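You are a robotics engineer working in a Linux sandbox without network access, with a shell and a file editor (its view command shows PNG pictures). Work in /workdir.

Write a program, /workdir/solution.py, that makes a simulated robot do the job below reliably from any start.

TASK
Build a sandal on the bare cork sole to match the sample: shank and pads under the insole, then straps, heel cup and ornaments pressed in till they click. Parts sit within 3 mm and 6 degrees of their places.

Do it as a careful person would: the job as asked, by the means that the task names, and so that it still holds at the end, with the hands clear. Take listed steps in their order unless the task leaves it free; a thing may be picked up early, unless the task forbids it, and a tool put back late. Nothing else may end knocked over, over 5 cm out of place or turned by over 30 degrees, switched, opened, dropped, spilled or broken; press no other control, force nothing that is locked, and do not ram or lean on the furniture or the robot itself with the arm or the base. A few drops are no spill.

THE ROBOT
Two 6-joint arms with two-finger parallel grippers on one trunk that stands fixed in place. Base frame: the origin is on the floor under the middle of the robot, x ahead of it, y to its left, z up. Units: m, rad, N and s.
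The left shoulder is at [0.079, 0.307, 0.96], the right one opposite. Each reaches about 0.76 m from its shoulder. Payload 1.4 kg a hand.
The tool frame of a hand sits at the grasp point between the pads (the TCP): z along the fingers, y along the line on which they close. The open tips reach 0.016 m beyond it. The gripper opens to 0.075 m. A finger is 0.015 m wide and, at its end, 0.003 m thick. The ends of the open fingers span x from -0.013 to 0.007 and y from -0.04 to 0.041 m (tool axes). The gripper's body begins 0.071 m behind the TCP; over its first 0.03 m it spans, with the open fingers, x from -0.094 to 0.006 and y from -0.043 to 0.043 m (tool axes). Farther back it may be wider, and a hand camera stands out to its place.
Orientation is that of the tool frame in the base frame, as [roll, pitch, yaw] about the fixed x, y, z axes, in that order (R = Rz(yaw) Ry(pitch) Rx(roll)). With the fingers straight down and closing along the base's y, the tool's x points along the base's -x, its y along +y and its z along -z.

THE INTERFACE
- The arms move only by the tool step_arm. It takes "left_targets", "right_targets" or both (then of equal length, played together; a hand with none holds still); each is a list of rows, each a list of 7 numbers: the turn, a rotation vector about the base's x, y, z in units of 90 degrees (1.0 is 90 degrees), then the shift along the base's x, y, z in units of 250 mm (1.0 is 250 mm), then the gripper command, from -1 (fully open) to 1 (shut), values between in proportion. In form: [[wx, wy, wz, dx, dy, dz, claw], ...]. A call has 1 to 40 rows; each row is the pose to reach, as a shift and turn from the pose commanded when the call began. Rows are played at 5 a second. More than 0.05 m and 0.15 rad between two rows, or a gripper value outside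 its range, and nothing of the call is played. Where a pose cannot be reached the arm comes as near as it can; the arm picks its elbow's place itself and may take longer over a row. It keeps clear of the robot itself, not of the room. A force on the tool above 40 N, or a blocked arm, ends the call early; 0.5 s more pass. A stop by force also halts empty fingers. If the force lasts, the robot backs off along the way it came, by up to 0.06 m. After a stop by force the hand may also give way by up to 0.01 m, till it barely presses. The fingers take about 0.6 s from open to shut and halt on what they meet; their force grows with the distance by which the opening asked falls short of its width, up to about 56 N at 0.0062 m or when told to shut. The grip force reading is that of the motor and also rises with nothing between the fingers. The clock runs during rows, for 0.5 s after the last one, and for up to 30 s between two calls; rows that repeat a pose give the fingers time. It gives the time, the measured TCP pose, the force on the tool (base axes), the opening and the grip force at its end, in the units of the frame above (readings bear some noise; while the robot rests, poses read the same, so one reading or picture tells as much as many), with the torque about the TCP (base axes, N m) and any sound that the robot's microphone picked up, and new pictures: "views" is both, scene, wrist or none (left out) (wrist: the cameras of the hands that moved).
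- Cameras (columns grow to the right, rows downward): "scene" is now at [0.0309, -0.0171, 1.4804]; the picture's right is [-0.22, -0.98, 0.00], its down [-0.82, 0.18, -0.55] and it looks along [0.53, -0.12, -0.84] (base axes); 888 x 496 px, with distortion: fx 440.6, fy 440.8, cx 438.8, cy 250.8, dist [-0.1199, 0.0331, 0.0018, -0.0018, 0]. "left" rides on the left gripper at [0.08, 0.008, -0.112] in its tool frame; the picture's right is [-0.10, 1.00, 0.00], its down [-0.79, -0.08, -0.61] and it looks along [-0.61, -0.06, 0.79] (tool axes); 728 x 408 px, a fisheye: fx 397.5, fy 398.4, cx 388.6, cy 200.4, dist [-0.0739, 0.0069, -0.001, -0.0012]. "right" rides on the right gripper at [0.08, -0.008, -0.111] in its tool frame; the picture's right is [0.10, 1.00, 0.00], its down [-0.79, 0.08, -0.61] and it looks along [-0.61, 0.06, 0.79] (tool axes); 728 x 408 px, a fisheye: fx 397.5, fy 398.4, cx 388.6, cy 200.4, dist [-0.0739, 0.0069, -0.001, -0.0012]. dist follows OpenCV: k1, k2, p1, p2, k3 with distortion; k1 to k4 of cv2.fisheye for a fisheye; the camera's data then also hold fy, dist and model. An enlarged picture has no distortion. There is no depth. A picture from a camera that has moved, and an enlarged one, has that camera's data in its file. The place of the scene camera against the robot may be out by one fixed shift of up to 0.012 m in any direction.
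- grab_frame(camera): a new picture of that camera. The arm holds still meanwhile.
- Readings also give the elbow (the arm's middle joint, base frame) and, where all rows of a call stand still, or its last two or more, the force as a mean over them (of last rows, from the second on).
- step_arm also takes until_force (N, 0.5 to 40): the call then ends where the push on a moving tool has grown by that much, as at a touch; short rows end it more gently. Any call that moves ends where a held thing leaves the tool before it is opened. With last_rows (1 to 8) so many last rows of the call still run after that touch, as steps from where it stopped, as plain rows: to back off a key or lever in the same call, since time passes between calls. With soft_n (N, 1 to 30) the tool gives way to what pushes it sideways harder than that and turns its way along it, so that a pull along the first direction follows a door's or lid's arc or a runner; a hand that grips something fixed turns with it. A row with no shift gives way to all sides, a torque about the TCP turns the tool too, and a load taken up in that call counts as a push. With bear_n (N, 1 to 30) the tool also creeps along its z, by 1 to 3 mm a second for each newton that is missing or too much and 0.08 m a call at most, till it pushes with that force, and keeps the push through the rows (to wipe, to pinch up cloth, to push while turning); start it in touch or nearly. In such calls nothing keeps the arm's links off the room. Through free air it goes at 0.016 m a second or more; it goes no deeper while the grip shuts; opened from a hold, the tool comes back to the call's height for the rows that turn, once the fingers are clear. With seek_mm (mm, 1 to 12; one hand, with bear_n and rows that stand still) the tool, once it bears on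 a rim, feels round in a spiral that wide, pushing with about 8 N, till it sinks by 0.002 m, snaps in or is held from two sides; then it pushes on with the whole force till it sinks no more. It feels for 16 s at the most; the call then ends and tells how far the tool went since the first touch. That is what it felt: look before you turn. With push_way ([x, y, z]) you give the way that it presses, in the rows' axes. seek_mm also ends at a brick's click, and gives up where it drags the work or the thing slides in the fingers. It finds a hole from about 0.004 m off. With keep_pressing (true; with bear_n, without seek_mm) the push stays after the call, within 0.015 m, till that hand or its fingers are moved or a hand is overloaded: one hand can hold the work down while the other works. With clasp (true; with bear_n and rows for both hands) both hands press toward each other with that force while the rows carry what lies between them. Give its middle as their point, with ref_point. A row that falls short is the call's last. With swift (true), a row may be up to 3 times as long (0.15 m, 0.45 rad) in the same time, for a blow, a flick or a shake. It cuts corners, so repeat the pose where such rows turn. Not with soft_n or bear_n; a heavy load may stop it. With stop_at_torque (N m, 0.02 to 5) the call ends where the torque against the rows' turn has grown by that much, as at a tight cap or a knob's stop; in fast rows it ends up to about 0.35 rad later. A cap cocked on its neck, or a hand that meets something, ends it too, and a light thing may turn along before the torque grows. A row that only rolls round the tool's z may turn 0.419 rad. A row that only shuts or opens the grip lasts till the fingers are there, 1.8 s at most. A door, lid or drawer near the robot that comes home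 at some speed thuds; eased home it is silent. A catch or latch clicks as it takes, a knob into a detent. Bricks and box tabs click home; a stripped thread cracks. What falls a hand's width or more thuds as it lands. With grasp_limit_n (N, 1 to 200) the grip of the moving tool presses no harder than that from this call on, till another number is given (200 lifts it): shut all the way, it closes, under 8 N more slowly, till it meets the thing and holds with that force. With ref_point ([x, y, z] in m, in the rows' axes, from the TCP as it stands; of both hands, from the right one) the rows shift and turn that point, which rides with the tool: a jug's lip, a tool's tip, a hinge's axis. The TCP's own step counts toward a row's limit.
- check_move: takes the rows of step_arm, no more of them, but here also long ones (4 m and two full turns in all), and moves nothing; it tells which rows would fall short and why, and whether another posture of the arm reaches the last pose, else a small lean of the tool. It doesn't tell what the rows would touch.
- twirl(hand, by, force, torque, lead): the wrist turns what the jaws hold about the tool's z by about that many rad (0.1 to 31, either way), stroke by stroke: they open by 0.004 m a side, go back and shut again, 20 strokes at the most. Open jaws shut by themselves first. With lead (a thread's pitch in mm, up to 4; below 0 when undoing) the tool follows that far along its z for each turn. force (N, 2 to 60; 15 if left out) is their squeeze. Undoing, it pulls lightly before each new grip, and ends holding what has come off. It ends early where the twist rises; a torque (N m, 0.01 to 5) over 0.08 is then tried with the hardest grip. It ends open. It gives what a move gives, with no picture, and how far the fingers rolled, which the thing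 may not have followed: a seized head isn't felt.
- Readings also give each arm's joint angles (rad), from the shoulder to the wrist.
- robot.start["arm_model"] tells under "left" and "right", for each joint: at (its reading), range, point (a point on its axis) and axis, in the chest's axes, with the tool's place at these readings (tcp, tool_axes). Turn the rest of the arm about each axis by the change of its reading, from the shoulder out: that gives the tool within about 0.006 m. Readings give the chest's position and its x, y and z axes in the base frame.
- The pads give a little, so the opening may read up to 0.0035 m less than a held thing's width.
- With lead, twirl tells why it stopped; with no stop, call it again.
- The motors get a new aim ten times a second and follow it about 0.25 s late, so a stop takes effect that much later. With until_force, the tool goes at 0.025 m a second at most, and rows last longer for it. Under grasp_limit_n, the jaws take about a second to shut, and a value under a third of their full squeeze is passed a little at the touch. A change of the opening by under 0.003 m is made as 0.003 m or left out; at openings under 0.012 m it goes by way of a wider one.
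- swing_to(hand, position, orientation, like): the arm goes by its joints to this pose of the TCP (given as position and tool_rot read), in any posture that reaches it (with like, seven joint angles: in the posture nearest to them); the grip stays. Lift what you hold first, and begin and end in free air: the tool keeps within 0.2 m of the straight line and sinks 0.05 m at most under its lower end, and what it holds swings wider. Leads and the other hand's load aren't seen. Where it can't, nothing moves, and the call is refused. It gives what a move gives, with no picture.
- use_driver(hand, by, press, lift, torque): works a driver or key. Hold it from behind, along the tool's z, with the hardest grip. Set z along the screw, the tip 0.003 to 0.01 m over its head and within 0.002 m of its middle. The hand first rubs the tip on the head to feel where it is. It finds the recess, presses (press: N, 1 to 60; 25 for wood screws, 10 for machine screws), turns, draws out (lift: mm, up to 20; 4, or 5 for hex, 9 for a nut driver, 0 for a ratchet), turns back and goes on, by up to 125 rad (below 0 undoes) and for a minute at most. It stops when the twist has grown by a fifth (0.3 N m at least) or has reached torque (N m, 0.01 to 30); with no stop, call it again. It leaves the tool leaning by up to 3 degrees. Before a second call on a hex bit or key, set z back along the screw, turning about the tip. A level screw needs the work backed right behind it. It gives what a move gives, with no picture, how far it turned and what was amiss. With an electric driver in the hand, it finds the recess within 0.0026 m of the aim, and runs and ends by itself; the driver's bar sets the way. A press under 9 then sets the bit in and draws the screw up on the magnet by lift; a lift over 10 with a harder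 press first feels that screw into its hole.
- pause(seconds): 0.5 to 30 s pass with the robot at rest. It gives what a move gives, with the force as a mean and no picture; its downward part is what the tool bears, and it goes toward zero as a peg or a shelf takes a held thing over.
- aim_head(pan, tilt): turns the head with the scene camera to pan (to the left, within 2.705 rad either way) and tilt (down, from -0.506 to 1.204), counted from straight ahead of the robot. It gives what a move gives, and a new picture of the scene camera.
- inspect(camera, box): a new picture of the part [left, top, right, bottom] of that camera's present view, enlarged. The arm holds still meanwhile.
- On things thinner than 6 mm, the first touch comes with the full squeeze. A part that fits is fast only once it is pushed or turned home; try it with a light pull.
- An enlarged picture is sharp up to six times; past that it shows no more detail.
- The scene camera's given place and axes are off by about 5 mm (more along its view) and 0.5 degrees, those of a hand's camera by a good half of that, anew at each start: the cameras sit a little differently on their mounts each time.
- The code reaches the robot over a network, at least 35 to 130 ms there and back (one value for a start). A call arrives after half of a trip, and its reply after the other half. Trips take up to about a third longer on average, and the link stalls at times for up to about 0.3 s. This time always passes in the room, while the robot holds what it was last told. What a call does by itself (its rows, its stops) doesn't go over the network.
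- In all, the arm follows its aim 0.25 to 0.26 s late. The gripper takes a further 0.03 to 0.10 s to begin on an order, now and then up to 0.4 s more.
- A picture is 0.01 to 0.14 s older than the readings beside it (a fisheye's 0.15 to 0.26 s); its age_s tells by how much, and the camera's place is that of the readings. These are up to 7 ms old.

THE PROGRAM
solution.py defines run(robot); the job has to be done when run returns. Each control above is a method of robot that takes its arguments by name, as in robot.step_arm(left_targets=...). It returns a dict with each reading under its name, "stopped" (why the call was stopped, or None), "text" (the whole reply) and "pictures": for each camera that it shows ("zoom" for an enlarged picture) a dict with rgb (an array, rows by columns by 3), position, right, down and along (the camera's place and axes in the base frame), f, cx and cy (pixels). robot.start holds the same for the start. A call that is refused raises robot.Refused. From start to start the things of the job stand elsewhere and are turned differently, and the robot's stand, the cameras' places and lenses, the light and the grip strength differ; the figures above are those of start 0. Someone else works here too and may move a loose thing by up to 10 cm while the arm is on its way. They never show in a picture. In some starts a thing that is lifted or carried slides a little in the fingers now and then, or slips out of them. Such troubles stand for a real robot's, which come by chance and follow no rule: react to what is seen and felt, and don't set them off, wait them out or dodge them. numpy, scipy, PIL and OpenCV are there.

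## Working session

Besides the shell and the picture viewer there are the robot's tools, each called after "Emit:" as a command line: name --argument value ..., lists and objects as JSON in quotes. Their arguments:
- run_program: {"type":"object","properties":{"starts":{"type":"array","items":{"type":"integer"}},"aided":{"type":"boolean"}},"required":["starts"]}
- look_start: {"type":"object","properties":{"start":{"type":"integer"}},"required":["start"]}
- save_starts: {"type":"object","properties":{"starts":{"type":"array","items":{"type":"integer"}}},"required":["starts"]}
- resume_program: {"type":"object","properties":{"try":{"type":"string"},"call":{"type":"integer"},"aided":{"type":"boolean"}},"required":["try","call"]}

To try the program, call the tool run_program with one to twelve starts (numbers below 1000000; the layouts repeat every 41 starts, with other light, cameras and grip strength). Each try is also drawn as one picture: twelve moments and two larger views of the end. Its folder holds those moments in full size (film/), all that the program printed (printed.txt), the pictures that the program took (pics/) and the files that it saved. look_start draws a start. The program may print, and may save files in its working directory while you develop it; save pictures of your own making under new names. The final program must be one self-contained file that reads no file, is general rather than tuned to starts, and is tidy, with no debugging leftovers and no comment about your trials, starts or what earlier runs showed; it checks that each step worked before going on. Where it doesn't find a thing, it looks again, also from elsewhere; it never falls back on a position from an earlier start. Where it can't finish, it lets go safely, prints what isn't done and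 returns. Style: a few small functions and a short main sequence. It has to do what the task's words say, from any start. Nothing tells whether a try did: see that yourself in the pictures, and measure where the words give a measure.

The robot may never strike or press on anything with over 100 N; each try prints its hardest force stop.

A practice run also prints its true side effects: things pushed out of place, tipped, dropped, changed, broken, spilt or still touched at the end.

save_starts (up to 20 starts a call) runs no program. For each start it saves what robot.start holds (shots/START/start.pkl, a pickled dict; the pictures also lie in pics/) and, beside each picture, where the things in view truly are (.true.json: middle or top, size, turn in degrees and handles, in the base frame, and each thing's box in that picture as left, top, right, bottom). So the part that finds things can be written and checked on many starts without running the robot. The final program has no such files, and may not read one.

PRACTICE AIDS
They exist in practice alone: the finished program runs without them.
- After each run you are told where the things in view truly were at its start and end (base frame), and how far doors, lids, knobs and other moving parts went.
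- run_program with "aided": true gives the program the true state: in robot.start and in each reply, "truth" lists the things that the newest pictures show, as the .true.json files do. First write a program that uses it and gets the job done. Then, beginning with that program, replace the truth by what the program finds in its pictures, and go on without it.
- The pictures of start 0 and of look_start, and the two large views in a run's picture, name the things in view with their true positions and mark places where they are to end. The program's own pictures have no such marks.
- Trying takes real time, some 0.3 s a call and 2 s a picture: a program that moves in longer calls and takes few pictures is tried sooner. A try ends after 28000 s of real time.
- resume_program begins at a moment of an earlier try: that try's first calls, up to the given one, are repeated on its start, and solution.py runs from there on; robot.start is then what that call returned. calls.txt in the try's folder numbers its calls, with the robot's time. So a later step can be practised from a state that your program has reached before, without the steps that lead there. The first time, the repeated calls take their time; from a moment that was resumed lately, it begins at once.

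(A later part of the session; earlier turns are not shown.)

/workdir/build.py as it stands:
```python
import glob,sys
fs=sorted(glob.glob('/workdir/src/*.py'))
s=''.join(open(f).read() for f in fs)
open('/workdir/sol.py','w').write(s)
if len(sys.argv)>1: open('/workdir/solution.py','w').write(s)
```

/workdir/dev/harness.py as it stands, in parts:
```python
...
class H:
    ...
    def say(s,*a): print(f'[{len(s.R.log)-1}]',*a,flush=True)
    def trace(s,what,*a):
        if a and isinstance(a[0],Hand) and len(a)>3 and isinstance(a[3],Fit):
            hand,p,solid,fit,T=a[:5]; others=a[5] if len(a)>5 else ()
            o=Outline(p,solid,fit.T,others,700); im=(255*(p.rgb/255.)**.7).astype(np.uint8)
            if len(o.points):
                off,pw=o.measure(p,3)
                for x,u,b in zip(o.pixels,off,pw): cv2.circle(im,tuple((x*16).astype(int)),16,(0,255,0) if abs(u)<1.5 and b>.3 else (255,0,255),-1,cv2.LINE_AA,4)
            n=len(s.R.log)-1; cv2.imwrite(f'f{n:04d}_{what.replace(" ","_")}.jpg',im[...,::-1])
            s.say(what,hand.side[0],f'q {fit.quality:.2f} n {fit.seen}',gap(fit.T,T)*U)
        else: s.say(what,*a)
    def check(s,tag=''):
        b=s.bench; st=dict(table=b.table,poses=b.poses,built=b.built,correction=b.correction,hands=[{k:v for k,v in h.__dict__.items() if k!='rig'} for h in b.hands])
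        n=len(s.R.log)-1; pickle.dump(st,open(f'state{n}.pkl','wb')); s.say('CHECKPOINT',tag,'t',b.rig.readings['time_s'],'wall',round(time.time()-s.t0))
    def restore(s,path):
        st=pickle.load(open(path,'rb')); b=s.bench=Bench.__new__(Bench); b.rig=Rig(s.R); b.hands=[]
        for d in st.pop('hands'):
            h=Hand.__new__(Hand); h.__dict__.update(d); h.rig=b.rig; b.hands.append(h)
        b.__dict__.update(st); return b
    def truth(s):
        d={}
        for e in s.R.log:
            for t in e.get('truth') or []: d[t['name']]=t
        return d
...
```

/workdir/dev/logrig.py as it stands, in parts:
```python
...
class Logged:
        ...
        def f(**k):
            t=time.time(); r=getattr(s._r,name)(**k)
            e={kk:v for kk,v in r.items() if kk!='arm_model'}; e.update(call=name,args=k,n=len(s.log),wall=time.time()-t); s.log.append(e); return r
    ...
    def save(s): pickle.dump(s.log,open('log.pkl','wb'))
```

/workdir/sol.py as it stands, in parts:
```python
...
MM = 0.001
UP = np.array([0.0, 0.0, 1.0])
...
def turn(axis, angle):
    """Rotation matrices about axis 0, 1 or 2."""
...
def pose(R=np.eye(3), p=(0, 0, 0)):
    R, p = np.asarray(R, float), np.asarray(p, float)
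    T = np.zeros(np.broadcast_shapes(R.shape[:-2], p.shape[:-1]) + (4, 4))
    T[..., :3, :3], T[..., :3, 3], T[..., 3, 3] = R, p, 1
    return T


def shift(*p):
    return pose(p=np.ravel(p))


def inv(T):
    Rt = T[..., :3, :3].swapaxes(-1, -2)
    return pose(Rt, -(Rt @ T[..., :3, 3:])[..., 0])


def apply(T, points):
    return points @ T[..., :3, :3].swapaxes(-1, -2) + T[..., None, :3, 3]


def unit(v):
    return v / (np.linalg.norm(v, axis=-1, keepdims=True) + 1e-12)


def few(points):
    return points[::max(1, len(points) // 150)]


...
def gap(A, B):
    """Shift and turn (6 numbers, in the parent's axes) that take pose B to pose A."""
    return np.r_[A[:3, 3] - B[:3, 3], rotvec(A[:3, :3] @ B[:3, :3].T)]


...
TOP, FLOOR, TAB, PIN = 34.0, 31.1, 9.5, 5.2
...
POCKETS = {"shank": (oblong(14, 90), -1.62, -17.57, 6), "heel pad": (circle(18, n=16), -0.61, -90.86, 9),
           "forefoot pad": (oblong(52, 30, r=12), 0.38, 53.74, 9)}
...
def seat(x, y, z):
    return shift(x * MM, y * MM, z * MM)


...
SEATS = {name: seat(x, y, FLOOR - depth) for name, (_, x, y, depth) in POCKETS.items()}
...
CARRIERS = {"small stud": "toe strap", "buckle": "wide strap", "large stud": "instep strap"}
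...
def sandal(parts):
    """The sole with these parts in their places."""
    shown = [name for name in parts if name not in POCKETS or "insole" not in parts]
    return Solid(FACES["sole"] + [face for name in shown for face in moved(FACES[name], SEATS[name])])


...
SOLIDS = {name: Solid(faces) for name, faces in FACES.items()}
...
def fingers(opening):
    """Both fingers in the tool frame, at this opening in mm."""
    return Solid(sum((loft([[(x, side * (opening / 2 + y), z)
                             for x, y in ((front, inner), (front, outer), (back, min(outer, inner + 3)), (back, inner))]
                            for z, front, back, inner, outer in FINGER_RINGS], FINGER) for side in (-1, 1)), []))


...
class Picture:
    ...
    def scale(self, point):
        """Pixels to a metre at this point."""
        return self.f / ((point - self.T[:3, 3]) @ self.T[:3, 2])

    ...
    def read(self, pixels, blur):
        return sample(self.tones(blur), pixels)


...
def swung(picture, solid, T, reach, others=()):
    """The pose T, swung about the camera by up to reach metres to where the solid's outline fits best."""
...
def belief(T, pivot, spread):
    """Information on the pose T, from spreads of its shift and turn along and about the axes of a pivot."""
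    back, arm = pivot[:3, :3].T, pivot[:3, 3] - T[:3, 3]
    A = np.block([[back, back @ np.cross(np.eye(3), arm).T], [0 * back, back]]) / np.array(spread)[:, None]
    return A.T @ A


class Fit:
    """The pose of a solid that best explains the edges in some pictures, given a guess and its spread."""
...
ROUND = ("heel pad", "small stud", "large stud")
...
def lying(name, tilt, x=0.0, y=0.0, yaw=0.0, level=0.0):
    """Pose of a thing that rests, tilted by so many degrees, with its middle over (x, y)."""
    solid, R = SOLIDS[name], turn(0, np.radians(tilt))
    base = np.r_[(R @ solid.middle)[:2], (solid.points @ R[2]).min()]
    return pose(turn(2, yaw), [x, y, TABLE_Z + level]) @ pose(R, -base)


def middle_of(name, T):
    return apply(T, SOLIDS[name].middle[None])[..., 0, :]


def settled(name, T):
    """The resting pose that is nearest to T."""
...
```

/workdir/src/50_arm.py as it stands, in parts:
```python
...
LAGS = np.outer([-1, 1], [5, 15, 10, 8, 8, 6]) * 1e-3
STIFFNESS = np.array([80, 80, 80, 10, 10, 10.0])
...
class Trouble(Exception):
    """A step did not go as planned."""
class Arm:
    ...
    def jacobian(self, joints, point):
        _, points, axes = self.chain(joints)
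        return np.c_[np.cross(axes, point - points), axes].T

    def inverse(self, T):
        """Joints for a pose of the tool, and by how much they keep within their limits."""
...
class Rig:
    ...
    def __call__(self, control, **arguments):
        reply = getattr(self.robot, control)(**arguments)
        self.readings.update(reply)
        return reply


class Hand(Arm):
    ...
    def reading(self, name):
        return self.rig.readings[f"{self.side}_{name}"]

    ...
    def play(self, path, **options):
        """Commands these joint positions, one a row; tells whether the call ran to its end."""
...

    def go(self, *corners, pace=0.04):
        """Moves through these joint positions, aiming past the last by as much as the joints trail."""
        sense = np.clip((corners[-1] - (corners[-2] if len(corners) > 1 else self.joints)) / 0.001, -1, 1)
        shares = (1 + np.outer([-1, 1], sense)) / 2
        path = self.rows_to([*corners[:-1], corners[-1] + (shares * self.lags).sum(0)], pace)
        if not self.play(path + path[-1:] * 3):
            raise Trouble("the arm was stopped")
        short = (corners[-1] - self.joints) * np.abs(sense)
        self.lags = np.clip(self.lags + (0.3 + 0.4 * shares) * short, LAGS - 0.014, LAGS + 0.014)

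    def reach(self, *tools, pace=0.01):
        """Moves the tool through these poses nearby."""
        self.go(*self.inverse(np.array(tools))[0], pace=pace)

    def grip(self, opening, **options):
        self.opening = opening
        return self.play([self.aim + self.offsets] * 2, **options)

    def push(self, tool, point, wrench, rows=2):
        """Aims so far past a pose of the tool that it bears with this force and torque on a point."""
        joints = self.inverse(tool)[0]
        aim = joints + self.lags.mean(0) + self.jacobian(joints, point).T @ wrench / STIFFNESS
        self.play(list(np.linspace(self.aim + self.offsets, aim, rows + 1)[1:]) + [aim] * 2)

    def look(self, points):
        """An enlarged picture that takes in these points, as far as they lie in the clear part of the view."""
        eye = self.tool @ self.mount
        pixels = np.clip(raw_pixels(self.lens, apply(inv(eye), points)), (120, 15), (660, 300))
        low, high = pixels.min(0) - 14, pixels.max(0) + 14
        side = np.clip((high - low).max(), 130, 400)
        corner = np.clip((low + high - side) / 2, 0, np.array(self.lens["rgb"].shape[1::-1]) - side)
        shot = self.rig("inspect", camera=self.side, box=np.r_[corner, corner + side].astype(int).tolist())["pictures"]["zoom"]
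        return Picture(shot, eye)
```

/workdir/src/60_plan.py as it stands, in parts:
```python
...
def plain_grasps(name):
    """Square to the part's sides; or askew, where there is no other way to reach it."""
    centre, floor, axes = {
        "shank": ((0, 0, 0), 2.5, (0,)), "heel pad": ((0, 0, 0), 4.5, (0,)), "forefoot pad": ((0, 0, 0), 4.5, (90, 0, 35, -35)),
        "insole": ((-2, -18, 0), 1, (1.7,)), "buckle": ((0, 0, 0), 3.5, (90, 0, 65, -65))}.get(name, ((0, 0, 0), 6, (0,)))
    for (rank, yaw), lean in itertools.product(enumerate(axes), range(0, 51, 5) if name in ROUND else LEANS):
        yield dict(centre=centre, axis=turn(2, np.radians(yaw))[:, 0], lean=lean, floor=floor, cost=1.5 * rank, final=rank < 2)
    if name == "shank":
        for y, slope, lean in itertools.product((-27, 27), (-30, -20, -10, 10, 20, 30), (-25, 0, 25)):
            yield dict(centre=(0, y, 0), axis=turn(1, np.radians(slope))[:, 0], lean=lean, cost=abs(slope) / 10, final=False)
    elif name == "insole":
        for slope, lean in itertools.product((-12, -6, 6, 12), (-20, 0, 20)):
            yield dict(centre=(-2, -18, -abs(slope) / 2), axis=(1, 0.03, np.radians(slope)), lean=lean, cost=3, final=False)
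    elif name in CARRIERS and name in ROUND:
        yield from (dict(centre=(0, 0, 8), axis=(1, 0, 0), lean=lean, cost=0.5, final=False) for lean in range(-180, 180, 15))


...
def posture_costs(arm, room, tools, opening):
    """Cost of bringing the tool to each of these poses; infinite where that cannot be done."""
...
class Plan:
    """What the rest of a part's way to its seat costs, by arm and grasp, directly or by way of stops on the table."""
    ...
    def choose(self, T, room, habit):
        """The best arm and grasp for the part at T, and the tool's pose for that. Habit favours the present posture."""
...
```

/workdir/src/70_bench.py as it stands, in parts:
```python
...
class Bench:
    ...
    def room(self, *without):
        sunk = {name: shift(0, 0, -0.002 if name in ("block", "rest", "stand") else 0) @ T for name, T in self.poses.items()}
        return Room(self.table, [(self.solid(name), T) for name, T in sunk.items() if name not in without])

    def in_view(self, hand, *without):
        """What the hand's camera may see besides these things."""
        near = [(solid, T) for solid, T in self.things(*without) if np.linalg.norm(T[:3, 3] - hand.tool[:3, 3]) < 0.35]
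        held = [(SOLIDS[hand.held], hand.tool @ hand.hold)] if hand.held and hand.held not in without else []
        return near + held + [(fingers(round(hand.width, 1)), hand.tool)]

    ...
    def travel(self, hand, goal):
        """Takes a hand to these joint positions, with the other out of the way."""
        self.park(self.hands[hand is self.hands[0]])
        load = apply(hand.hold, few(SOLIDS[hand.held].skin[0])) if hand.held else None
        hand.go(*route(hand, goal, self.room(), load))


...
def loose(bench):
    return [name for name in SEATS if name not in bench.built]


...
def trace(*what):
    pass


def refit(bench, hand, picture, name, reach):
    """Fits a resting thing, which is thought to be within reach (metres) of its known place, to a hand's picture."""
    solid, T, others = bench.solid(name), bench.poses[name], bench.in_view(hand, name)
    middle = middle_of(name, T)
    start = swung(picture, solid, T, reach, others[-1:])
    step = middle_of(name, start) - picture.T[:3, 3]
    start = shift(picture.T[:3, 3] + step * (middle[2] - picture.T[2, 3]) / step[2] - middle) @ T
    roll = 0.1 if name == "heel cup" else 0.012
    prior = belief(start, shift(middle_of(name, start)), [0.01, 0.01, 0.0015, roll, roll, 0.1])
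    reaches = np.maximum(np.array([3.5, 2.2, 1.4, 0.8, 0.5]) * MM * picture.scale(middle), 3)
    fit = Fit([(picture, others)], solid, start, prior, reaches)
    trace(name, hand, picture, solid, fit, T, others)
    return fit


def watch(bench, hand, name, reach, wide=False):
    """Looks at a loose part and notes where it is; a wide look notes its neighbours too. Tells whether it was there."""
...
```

```bash
cd /workdir
python3 - <<'E'
p='src/50_arm.py'; s=open(p).read()
s=s.replace('''    def go(self, *corners, pace=0.04):
        """Moves through these joint positions, aiming past the last by as much as the joints trail."""''','''    def go(self, *corners, pace=0.04, free=True):
        """Moves through these joint positions, aiming past the last by as much as the joints trailed in free air."""''')
s=s.replace("short = (corners[-1] - self.joints) * np.abs(sense)","short = (corners[-1] - self.joints) * np.abs(sense) * free")
s=s.replace('''    def reach(self, *tools, pace=0.01):
        """Moves the tool through these poses nearby."""
        self.go(*self.inverse(np.array(tools))[0], pace=pace)
''','''    def reach(self, *tools, free=True):
        """Moves the tool through these poses nearby."""
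        self.go(*self.inverse(np.array(tools))[0], pace=0.01 if free else 0.004, free=free)
''')
old=s[s.index("    def push(self, tool"):s.index("    def look(self")]
new='''    def push(self, tool, point, force, rows=2):
        """Aims so far past a pose of the tool that it bears with this force on a point."""
        joints = self.inverse(tool)[0]
        aim = joints + self.lags.mean(0) + np.array(force) @ self.jacobian(joints, point)[:3] / STIFFNESS
        self.play(list(np.linspace(self.aim + self.offsets, aim, rows + 1)[1:]) + [aim] * 2)

'''
s=s.replace(old,new)
open(p,'w').write(s)
p='src/60_plan.py'; s=open(p).read()
s=s.replace('''"shank": ((0, 0, 0), 2.5, (0,)), "heel pad": ((0, 0, 0), 4.5, (0,)), "forefoot pad": ((0, 0, 0), 4.5, (90, 0, 35, -35)),
        "insole": ((-2, -18, 0), 1, (1.7,)), "buckle": ((0, 0, 0), 3.5, (90, 0, 65, -65))}.get(name, ((0, 0, 0), 6, (0,)))''','''"shank": ((0, 0, 0), 1.5, (0,)), "heel pad": ((0, 0, 0), 3, (0,)), "forefoot pad": ((0, 0, 0), 3, (90, 0, 35, -35)),
        "insole": ((-2, -18, 0), 0, (1.7,)), "buckle": ((0, 0, 0), 3, (90, 0, 65, -65))}.get(name, ((0, 0, 0), 5.7, (0,)))''')
open(p,'w').write(s)
E
cat > src/80_work.py <<'E'


# ---------------------------------------------------------------- taking and putting down

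SQUEEZE = {"insole": 8, "heel pad": 10, "forefoot pad": 10, "heel cup": 20}


def backed(tool, by):
    return tool @ shift(0, 0, -by)


def raised(T, by):
    return shift(0, 0, by) @ T


def approach(bench, name, plan):
    """Brings a hand close to the part and sees exactly where that lies. Gives the hand, the grasp and the tool's pose."""
    last = None
    for habit in (1, 4, 20, 40, 80, 80):
        hand, grasp, tool = plan.choose(bench.poses[name], bench.room(name), habit)
        off = gap(backed(tool, 0.035), hand.tool)
        if hand is last and np.linalg.norm(off[:3]) < 0.006 and np.linalg.norm(off[3:]) < 0.06:
            return hand, grasp, tool
        standoffs = [0.035] if hand is last else [by for by in (0.09, 0.07, 0.05, 0.035) if hand.inverse(backed(tool, by))[1] > 0.03]
        hand.opening = grasp.opening if hand is last else max(grasp.opening, 60)
        bench.travel(hand, hand.inverse(backed(tool, standoffs[0]))[0])
        if not watch(bench, hand, name, 0.008 if hand is last else 0.025, wide=hand is not last):
            raise Trouble(f"the {name} is not where it was")
        last = hand
    raise Trouble(f"the hand does not get to the {name}")


def held_points(hand):
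    return apply(hand.tool @ hand.hold, few(SOLIDS[hand.held].points))


def check_hold(bench, hand, picture=None, spread=(0.001, 0.0003, 0.001, 0.01, 0.03, 0.01)):
    """Measures how the part sits between the fingers."""
    name, tool, picture = hand.held, hand.tool, picture or hand.look(held_points(hand))
    T, others = tool @ hand.hold, bench.in_view(hand, hand.held)
    fit = Fit([(picture, others)], SOLIDS[name], T, belief(T, tool @ shift(0, 0, 0.012), spread), reaches(picture, tool, 3))
    trace("hold " + name, hand, picture, SOLIDS[name], fit, T, others)
    if fit.quality < 0.5:
        raise Trouble(f"the {name} is not held as it should be")
    hand.hold = inv(tool) @ fit.T


def pick(bench, name, plan):
    hand, grasp, tool = approach(bench, name, plan)
    hand.opening = grasp.opening
    hand.reach(backed(tool, 0.02), tool)
    for _ in range(3):
        off = gap(tool, hand.tool)
        trace("at grasp", off * 1000)
        if abs(off[2]) < 1.1 * MM and np.linalg.norm(off[:3]) < 2.5 * MM:
            break
        hand.reach(tool)
    hand.grip(0, grasp_limit_n=SQUEEZE.get(name, 30))
    hand.hold = shift((inv(hand.tool) @ tool)[:3, 3] * [1, 0, 1]) @ inv(grasp.T)
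    hand.held = name
    trace("gripped", name, hand.width, grasp.width, hand.reading("finger_force"))
    del bench.poses[name]
    hand.reach(raised(tool, 0.025))
    check_hold(bench, hand, spread=(0.001, 0.0005, 0.001, 0.04, 0.04, 0.04))
    return hand, grasp


def let_go(hand, opening):
    """Opens the fingers and draws them back; gives the pose at which the part was left."""
    T, tool = hand.tool @ hand.hold, hand.tool
    hand.grip(max(opening, 12))
    hand.held = None
    hand.reach(backed(tool, 0.012), backed(tool, 0.035))
    return T


def put_down(bench, hand, grasp, goal):
    name = hand.held
    bench.travel(hand, hand.inverse(raised(goal, 0.02) @ inv(hand.hold))[0])
    check_hold(bench, hand)
    hand.reach(raised(goal, 0.005) @ inv(hand.hold), raised(goal, -0.003) @ inv(hand.hold), free=False)
    trace("put down", gap(hand.tool @ hand.hold, goal) * 1000)
    bench.poses[name] = settled(name, let_go(hand, grasp.opening))
E
cat > src/85_fit.py <<'E'


# ---------------------------------------------------------------- fitting the parts

INLAYS = (*POCKETS, "insole")
DEPTHS = {name: POCKETS[name][3] if name in POCKETS else TOP - FLOOR if name in INLAYS else PIN if name in CARRIERS else TAB
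          for name in SEATS}
SHOULDER, WRIST_JOINTS = np.array([0, 1, 0, 0, 0, 0]), np.array([0, 0, 0, 1, 1, 1])


def look_at_seat(bench, hand, name):
    T = bench.poses["sole"] @ SEATS[name]
    around = np.array(list(itertools.product((-0.05, 0.05), (-0.05, 0.05), (0.005,))))
    return hand.look(np.r_[apply(T, np.r_[around, few(SOLIDS[name].points)]), hand.tool[None, :3, 3]])


def sight_seat(bench, hand, picture, name):
    """Measures the sole in a picture, and gives the pose in which the part belongs."""
    T, solid, others = bench.poses["sole"], bench.solid("sole"), bench.in_view(hand, "sole")
    prior = belief(T, T @ SEATS[name], [0.004, 0.004, 0.002, 0.01, 0.01, 0.02])
    fit = Fit([(picture, others)], solid, T, prior, reaches(picture, T @ SEATS[name], 4), swung(picture, solid, T, 0.01, others[-2:]), 1500)
    trace("sole", hand, picture, solid, fit, T, others)
    if fit.quality < 0.45:
        raise Trouble("the sole is not where it was")
    bench.poses["sole"] = fit.T
    if name not in CARRIERS:
        return fit.T @ SEATS[name]
    T, solid = fit.T @ SEATS[CARRIERS[name]], SOLIDS[CARRIERS[name]]
    others.append((sandal(tuple(part for part in bench.built if part != CARRIERS[name])), fit.T))
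    fit = Fit([(picture, others)], solid, T, [0.0004] * 3 + [0.015, 0.005, 0.01], reaches(picture, T, 2))
    trace("carrier", hand, picture, solid, fit, T, others)
    return fit.T @ inv(SEATS[CARRIERS[name]]) @ SEATS[name]


def span_of(name):
    return 0 if name in ROUND else 0.007 if name == "buckle" else 0.8 * SOLIDS[name].high[:2].max()


def miss_of(name, off):
    """The farthest sideways shift of a part's mating points, for this gap between two poses."""
    return np.hypot(*off[:2]) + span_of(name) * abs(off[5])


def line_up(bench, hand, twin):
    """Aims the held part with the wrist, so that the shoulder alone will lower it into its place. Gives that pose and step."""
    name = hand.held
    for tries in range(10):
        picture = look_at_seat(bench, hand, name)
        check_hold(bench, hand, picture)
        mouth = raised(sight_seat(bench, hand, picture, name) @ twin, DEPTHS[name] * MM)
        joints, T = hand.joints, hand.tool @ hand.hold
        J, off = hand.jacobian(joints, T[:3, 3]), gap(mouth, T)
        weights = np.array([1, 1, 1, 0.01, 0.01, span_of(name) + 0.005])
        step = np.linalg.lstsq(J * (SHOULDER + WRIST_JOINTS) * weights[:, None], off * weights, rcond=None)[0]
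        tilt, miss = np.hypot(*(off - J @ step)[3:5]), miss_of(name, off - J[:, 1] * off[2] / J[2, 1])
        trace("aim", off * [1e3, 1e3, 1e3, 57, 57, 57], f"miss {miss * 1e3:.1f} tilt {tilt * 57:.1f}")
        if not 1.5 * MM < -off[2] < 8 * MM or tilt * (span_of(name) + 0.03) > (1.2 + 0.1 * tries) * MM:
            hand.go(hand.inverse(mouth @ inv(hand.hold))[0] + SHOULDER * 4.5 * MM / J[2, 1], pace=0.01)
        elif miss > (0.6 + 0.1 * tries) * MM:
            hand.go(joints + step * WRIST_JOINTS)
        else:
            return mouth, (off[2] - 3.5 * MM) / J[2, 1]
    raise Trouble(f"the {name} cannot be lined up")


def set_in(bench, hand, twin):
    """Lowers the held part into the mouth of its place, and tries again for as long as it lands beside that."""
    name = hand.held
    bench.travel(hand, hand.inverse(raised(bench.poses["sole"] @ SEATS[name] @ twin, DEPTHS[name] * MM + 0.012) @ inv(hand.hold))[0])
    for tries in range(12):
        mouth, step = line_up(bench, hand, twin)
        hover = hand.joints
        hand.go(hover + SHOULDER * step, pace=0.002, free=False)
        if name not in INLAYS:
            trace("landed", gap(hand.tool @ hand.hold, mouth) * [1e3, 1e3, 1e3, 57, 57, 57])
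            hand.push(raised(mouth, -0.002) @ inv(hand.hold), mouth[:3, 3], -5 * UP)
        mouth = raised(sight_seat(bench, hand, look_at_seat(bench, hand, name), name) @ twin, DEPTHS[name] * MM)
        off = gap(mouth, hand.tool @ hand.hold)
        trace("down", -off * [1e3, 1e3, 1e3, 57, 57, 57])
        if off[2] > 1.6 * MM or name in INLAYS and miss_of(name, off) < (0.9 + 0.1 * tries) * MM:
            return mouth
        hand.push(hand.tool, mouth[:3, 3], 0 * UP, 1)
        hand.go(hover, pace=0.004)
    raise Trouble(f"the {name} does not go in")


def press_held(hand, mouth):
    """Presses the held part home, harder and harder until it clicks."""
    for force in (12, 20, 28):
        hand.push(raised(mouth, -DEPTHS[hand.held] * MM) @ inv(hand.hold), mouth[:3, 3], -force * UP, 3)
        trace("pressed", force, gap(hand.tool @ hand.hold, mouth) * [1e3, 1e3, 1e3, 57, 57, 57], hand.reading("ft_force"), hand.rig.sounds)
        if "click" in hand.rig.sounds:
            break
    hand.push(hand.tool, mouth[:3, 3], 0 * UP, 3)


def sight_part(bench, hand, name, guess, twin):
    """Measures a part that was left in its place: gives its pose and its seat."""
    guess, picture = inv(bench.poses["sole"]) @ guess, look_at_seat(bench, hand, name)
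    seat_pose = sight_seat(bench, hand, picture, name) @ twin
    guess, others = bench.poses["sole"] @ guess, bench.in_view(hand)
    spread = [0.002, 0.002, 0.003] + list(0.003 / SOLIDS[name].high[[1, 0]]) + [0.03]
    fits = [Fit([(picture, others)], SOLIDS[name], T, belief(T, T, spread), reaches(picture, T, 2.5)) for T in (seat_pose, guess)]
    fit = max(fits, key=lambda f: f.quality)
    trace("part " + name, hand, picture, SOLIDS[name], fit, seat_pose, others)
    if fit.quality < 0.5:
        raise Trouble(f"the {name} is not at its place")
    return fit.T, seat_pose


def fingertip_at(bench, hand, point):
    """The best pose of the closed hand for pressing down on this point."""
    turns = [turn(2, yaw) @ turn(1, np.pi + lean) for yaw in np.radians(range(0, 360, 15)) for lean in np.radians(range(-45, 46, 9))]
    tools = np.array([pose(R, point - R @ [7.7 * MM * -np.sign(R[2, 0].round(3)), 0, 17.2 * MM]) for R in turns] + [hand.tool])
    costs = posture_costs(hand, bench.room(), raised(tools[:-1], 0.012), 0) + np.abs(hand.inverse(tools[:-1])[0] - hand.joints).max(1)
    if np.isinf(costs.min()):
        raise Trouble("there is no room for a fingertip")
    return tools[costs.argmin()]


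def stroke(bench, hand, name, T, seat_pose):
    """Presses on an inlay with the closed fingertips and draws it toward its place."""
    top, way = apply(T, np.array([[0, 0, SOLIDS[name].high[2]]]))[0], (seat_pose - T)[:3, 3] * [1, 1, 0]
    back, tool = hand.joints, fingertip_at(bench, hand, top)
    hand.grip(0)
    hand.reach(raised(tool, 0.02), raised(tool, 0.006))
    hand.reach(raised(tool, -0.003), free=False)
    start = hand.tool
    for drag in (0.8, 1.3, 1.7, 2.1):
        hand.push(shift(way - 0.002 * UP) @ start, top, drag * unit(way) - 2.5 * UP, 1)
        trace("stroke", drag, (hand.tool - start)[:3, 3] * 1e3)
        if (hand.tool - start)[:3, 3] @ unit(way) > np.linalg.norm(way) + 1.5 * MM:
            break
    hand.push(hand.tool, top, -6 * UP)
    hand.push(hand.tool, top, 0 * UP, 1)
    hand.go(hand.inverse(raised(hand.tool, 0.012))[0], back, pace=0.02)


def fit_in(bench, hand, grasp, twin):
    """Puts the held part into its place, and sees that it sits there."""
    name, mouth = hand.held, set_in(bench, hand, twin)
    if name not in INLAYS:
        press_held(hand, mouth)
    T = let_go(hand, grasp.opening)
    for _ in range(6):
        T, seat_pose = sight_part(bench, hand, name, T, twin)
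        off = gap(T, seat_pose)
        if off[2] < 1 * MM and miss_of(name, off) < 2 * MM:
            return
        if name not in INLAYS:
            break
        stroke(bench, hand, name, T, seat_pose)
    raise Trouble(f"the {name} does not sit right")


def install(bench, name):
    """Takes a part to its place, by way of the table if it has to be turned or handed over."""
    plan = Plan(bench.hands, name, bench.poses["sole"] @ SEATS[name], bench.room(name))
    for _ in range(5):
        hand, grasp = pick(bench, name, plan)
        goal, seated = plan.goal(hand, inv(hand.hold), grasp.opening, grasp.final)
        if seated:
            fit_in(bench, hand, grasp, inv(plan.seats[0]) @ goal)
            bench.built += (name,)
            trace("built", name)
            return
        put_down(bench, hand, grasp, goal)
    raise Trouble(f"the {name} cannot be brought to its place")
E
python3 - <<'E'
p='/workdir/src/70_bench.py'; s=open(p).read()
s=s.replace('''def refit(bench''','''def reaches(picture, T, first):
    """Ever shorter distances (pixels) over which to look for edges near a pose, from so many millimetres down."""
    return np.maximum(np.geomspace(first, 0.5, 5) * MM * picture.scale(T[:3, 3]), 3)


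def refit(bench''')
s=s.replace('''    reaches = np.maximum(np.array([3.5, 2.2, 1.4, 0.8, 0.5]) * MM * picture.scale(middle), 3)
    fit = Fit([(picture, others)], solid, start, prior, reaches)''','''    fit = Fit([(picture, others)], solid, start, prior, reaches(picture, start, 3.5))''')
open(p,'w').write(s)
p='/workdir/src/50_arm.py'; s=open(p).read()
s=s.replace('''        self.readings.update(reply)
''','''        self.readings.update(reply)
        self.sounds = " ".join(line for line in reply["text"].splitlines() if "click" in line or "sound" in line or "thud" in line)
''')
open(p,'w').write(s)
p='/workdir/dev/harness.py'; s=open(p).read()
s=s.replace('''        else: s.say(what,*a)
''','''        elif what=='built': s.say('BUILT',*a,s.true_seat(a[0])); s.check(a[0])
        else: s.say(what,*a)
    def true_seat(s,name):
        from tf import TRUE
        tr=s.truth()
        if 'cork sole' not in tr: return ''
        k=[x for kk,x in tr.items() if kk.startswith(TRUE.get(name,name))]
        if not k: return ''
        S=lying('sole',0,*tr['cork sole']['centre'][:2],np.radians(tr['cork sole']['yaw']))
        return 'TRUE off',(np.array(k[0]['centre'])-middle_of(name,S@SEATS[name]))*1e3,'yaw',k[0]['yaw']-tr['cork sole']['yaw'],'tilt',k[0]['tilt']
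''')
open(p,'w').write(s)
E
python3 build.py
cat > solution.py <<'E'
import sys; sys.path[:0]=['/workdir','/workdir/dev']
from harness import *
def run(robot):
    h=H(robot)
    try:
        b=h.restore('/workdir/runs/016_start1/state48.pkl')
        for x in b.hands: x.held=x.hold=None; x.lags=LAGS
        for name in loose(b): install(b,name)
    finally: h.R.save()
E
```

```text
(no output)
```

Emit:
resume_program --try "016_start1" --call 48 --aided true

```text
start 1: the program crashed; ended at 187 s after 46 calls; force stops 0; side effects: none; picture: runs/027_start1/film.png
truly, at the start (base frame, m): cork sole middle [0.469, -0.041, 0.757], turned -180.0 degrees; shoe shank middle [0.551, 0.269, 0.755], turned 153.0 degrees; heel pad middle [0.648, 0.252, 0.744], turned 70.0 degrees; forefoot pad middle [0.463, 0.159, 0.744], turned -9.0 degrees; leather insole middle [0.344, 0.203, 0.756], turned 174.0 degrees; heel cup middle [0.467, -0.251, 0.763], turned 175.0 degrees; toe strap middle [0.341, -0.083, 0.749], turned 13.0 degrees; wide strap middle [0.309, -0.253, 0.757], turned -78.0 degrees; instep strap middle [0.621, -0.466, 0.753], turned -133.0 degrees; small dome stud middle [0.367, -0.228, 0.747], turned -10.0 degrees; sandal buckle middle [0.601, -0.367, 0.762], turned 178.0 degrees; large dome stud middle [0.514, -0.439, 0.747], turned -109.0 degrees; insole rest middle [0.344, 0.204, 0.747], turned -96.0 degrees; vacuum flask middle [0.4, -0.82, 1.086], turned 0.0 degrees; ornament stand middle [0.564, -0.366, 0.749], turned -92.0 degrees; shank block middle [0.551, 0.269, 0.746], turned -117.0 degrees
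truly, at the end (base frame, m): cork sole middle [0.469, -0.041, 0.757], turned 180.0 degrees; shoe shank middle [0.471, -0.024, 0.768], turned 0.0 degrees; heel pad middle [0.648, 0.252, 0.744], turned 70.0 degrees; forefoot pad middle [0.463, 0.159, 0.744], turned -9.0 degrees; leather insole middle [0.344, 0.203, 0.756], turned 174.0 degrees; heel cup middle [0.467, -0.251, 0.763], turned 175.0 degrees; toe strap middle [0.341, -0.083, 0.749], turned 13.0 degrees; wide strap middle [0.309, -0.253, 0.757], turned -78.0 degrees; instep strap middle [0.621, -0.466, 0.753], turned -133.0 degrees; small dome stud middle [0.367, -0.228, 0.747], turned -10.0 degrees; sandal buckle middle [0.601, -0.367, 0.762], turned 178.0 degrees; large dome stud middle [0.514, -0.439, 0.747], turned -109.0 degrees; shank block middle [0.551, 0.269, 0.746], turned -117.0 degrees; finished sandal middle [0.614, 0.021, 0.795], turned 174.0 degrees
.  -0. ]
[22] aim [-1.2  1.1 -5.5 -0.3  0.1  0. ] miss 0.4 tilt 0.7
[24] sole l q 0.89 n 489 [-0.2  0.3 -0.7  0.1 -0.  -0. ]
[24] down [ 0.6 -0.7  0.1  0.5  0.2 -0. ]
[27] hold shank l q 0.96 n 372 [-0.  -0.  -0.1  0.   0.  -0. ]
[27] sole l q 0.91 n 470 [ 0.8  0.5  0.8 -0.1  0.   0.1]
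[27] aim [-0.5  0.7 -2.  -0.5 -0.1  0.1] miss 0.3 tilt 0.8
[29] sole l q 0.88 n 493 [-0.8 -0.5 -0.6  0.1 -0.  -0.1]
[29] down [ 0.6 -0.9  1.3  0.4  0.  -0.1]
[32] hold shank l q 0.96 n 372 [ 0.   0.   0.1 -0.  -0.1 -0. ]
[32] sole l q 0.89 n 473 [ 1.   0.9 -0.   0.   0.   0.2]
[32] aim [-0.6  0.7 -3.1 -0.5 -0.   0.1] miss 0.4 tilt 0.8
[34] sole l q 0.91 n 495 [-0.8 -0.4 -0.1  0.   0.  -0.1]
[34] down [ 1.  -1.   1.4  0.5 -0.  -0.1]
[37] hold shank l q 0.96 n 372 [ 0.   0.   0.1 -0.  -0.   0. ]
[37] sole l q 0.90 n 469 [ 0.9  0.4  0.9 -0.1 -0.   0.1]
[37] aim [-0.7  0.6 -4.2 -0.6 -0.1  0.1] miss 0.7 tilt 0.9
[39] hold shank l q 0.95 n 372 [0.  0.7 0.7 0.4 0.1 0. ]
[39] sole l q 0.90 n 488 [-0.8 -0.9 -0.5  0.   0.1 -0.1]
[39] aim [-1.7  0.8 -4.6 -0.8  0.1 -0.1] miss 0.5 tilt 1.1
[41] sole l q 0.89 n 501 [-0.3 -0.  -0.4 -0.   0.  -0.1]
[41] down [0.6 0.1 0.8 1.1 0.2 0.2]
[44] sole l q 0.86 n 521 [ 1.9  2.1  0.6 -0.1 -0.   0.3]
[44] part shank l q 0.99 n 318 [ 0.1  0.4  0.3  0.2 -0.4  0.1]
[44] BUILT shank ('TRUE off', array([ 0.358, -0.17 , -0.1  ]), 'yaw', -180.0, 'tilt', 0)
[44] CHECKPOINT shank t 181.0 wall 55
[46] heel pad l q 0.59 n 500 [ 9.022 -1.607 -2.627 -0.015 -0.399  0.748]
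Traceback (most recent call last):
  File "solution.py", line 8, in run
    for name in loose(b): install(b,name)
                          ~~~~~~~^^^^^^^^
  File "/workdir/sol.py", line 1590, in install
    hand, grasp = pick(bench, name, plan)
                  ~~~~^^^^^^^^^^^^^^^^^^^
  File "/workdir/sol.py", line 1396, in pick
    hand, grasp, tool = approach(bench, name, plan)
                        ~~~~~~~~^^^^^^^^^^^^^^^^^^^
  File "/workdir/sol.py", line 1367, in approach
    hand, grasp, tool = plan.choose(bench.poses[name], bench.room(name), habit)
                        ~~~~~~~~~~~^^^^^^^^^^^^^^^^^^^^^^^^^^^^^^^^^^^^^^^^^^^^
  File "/workdir/sol.py", line 1109, in choose
    raise Trouble(f"no hand can get at the {self.name}")
sol.Trouble: no hand can get at the heel pad
```

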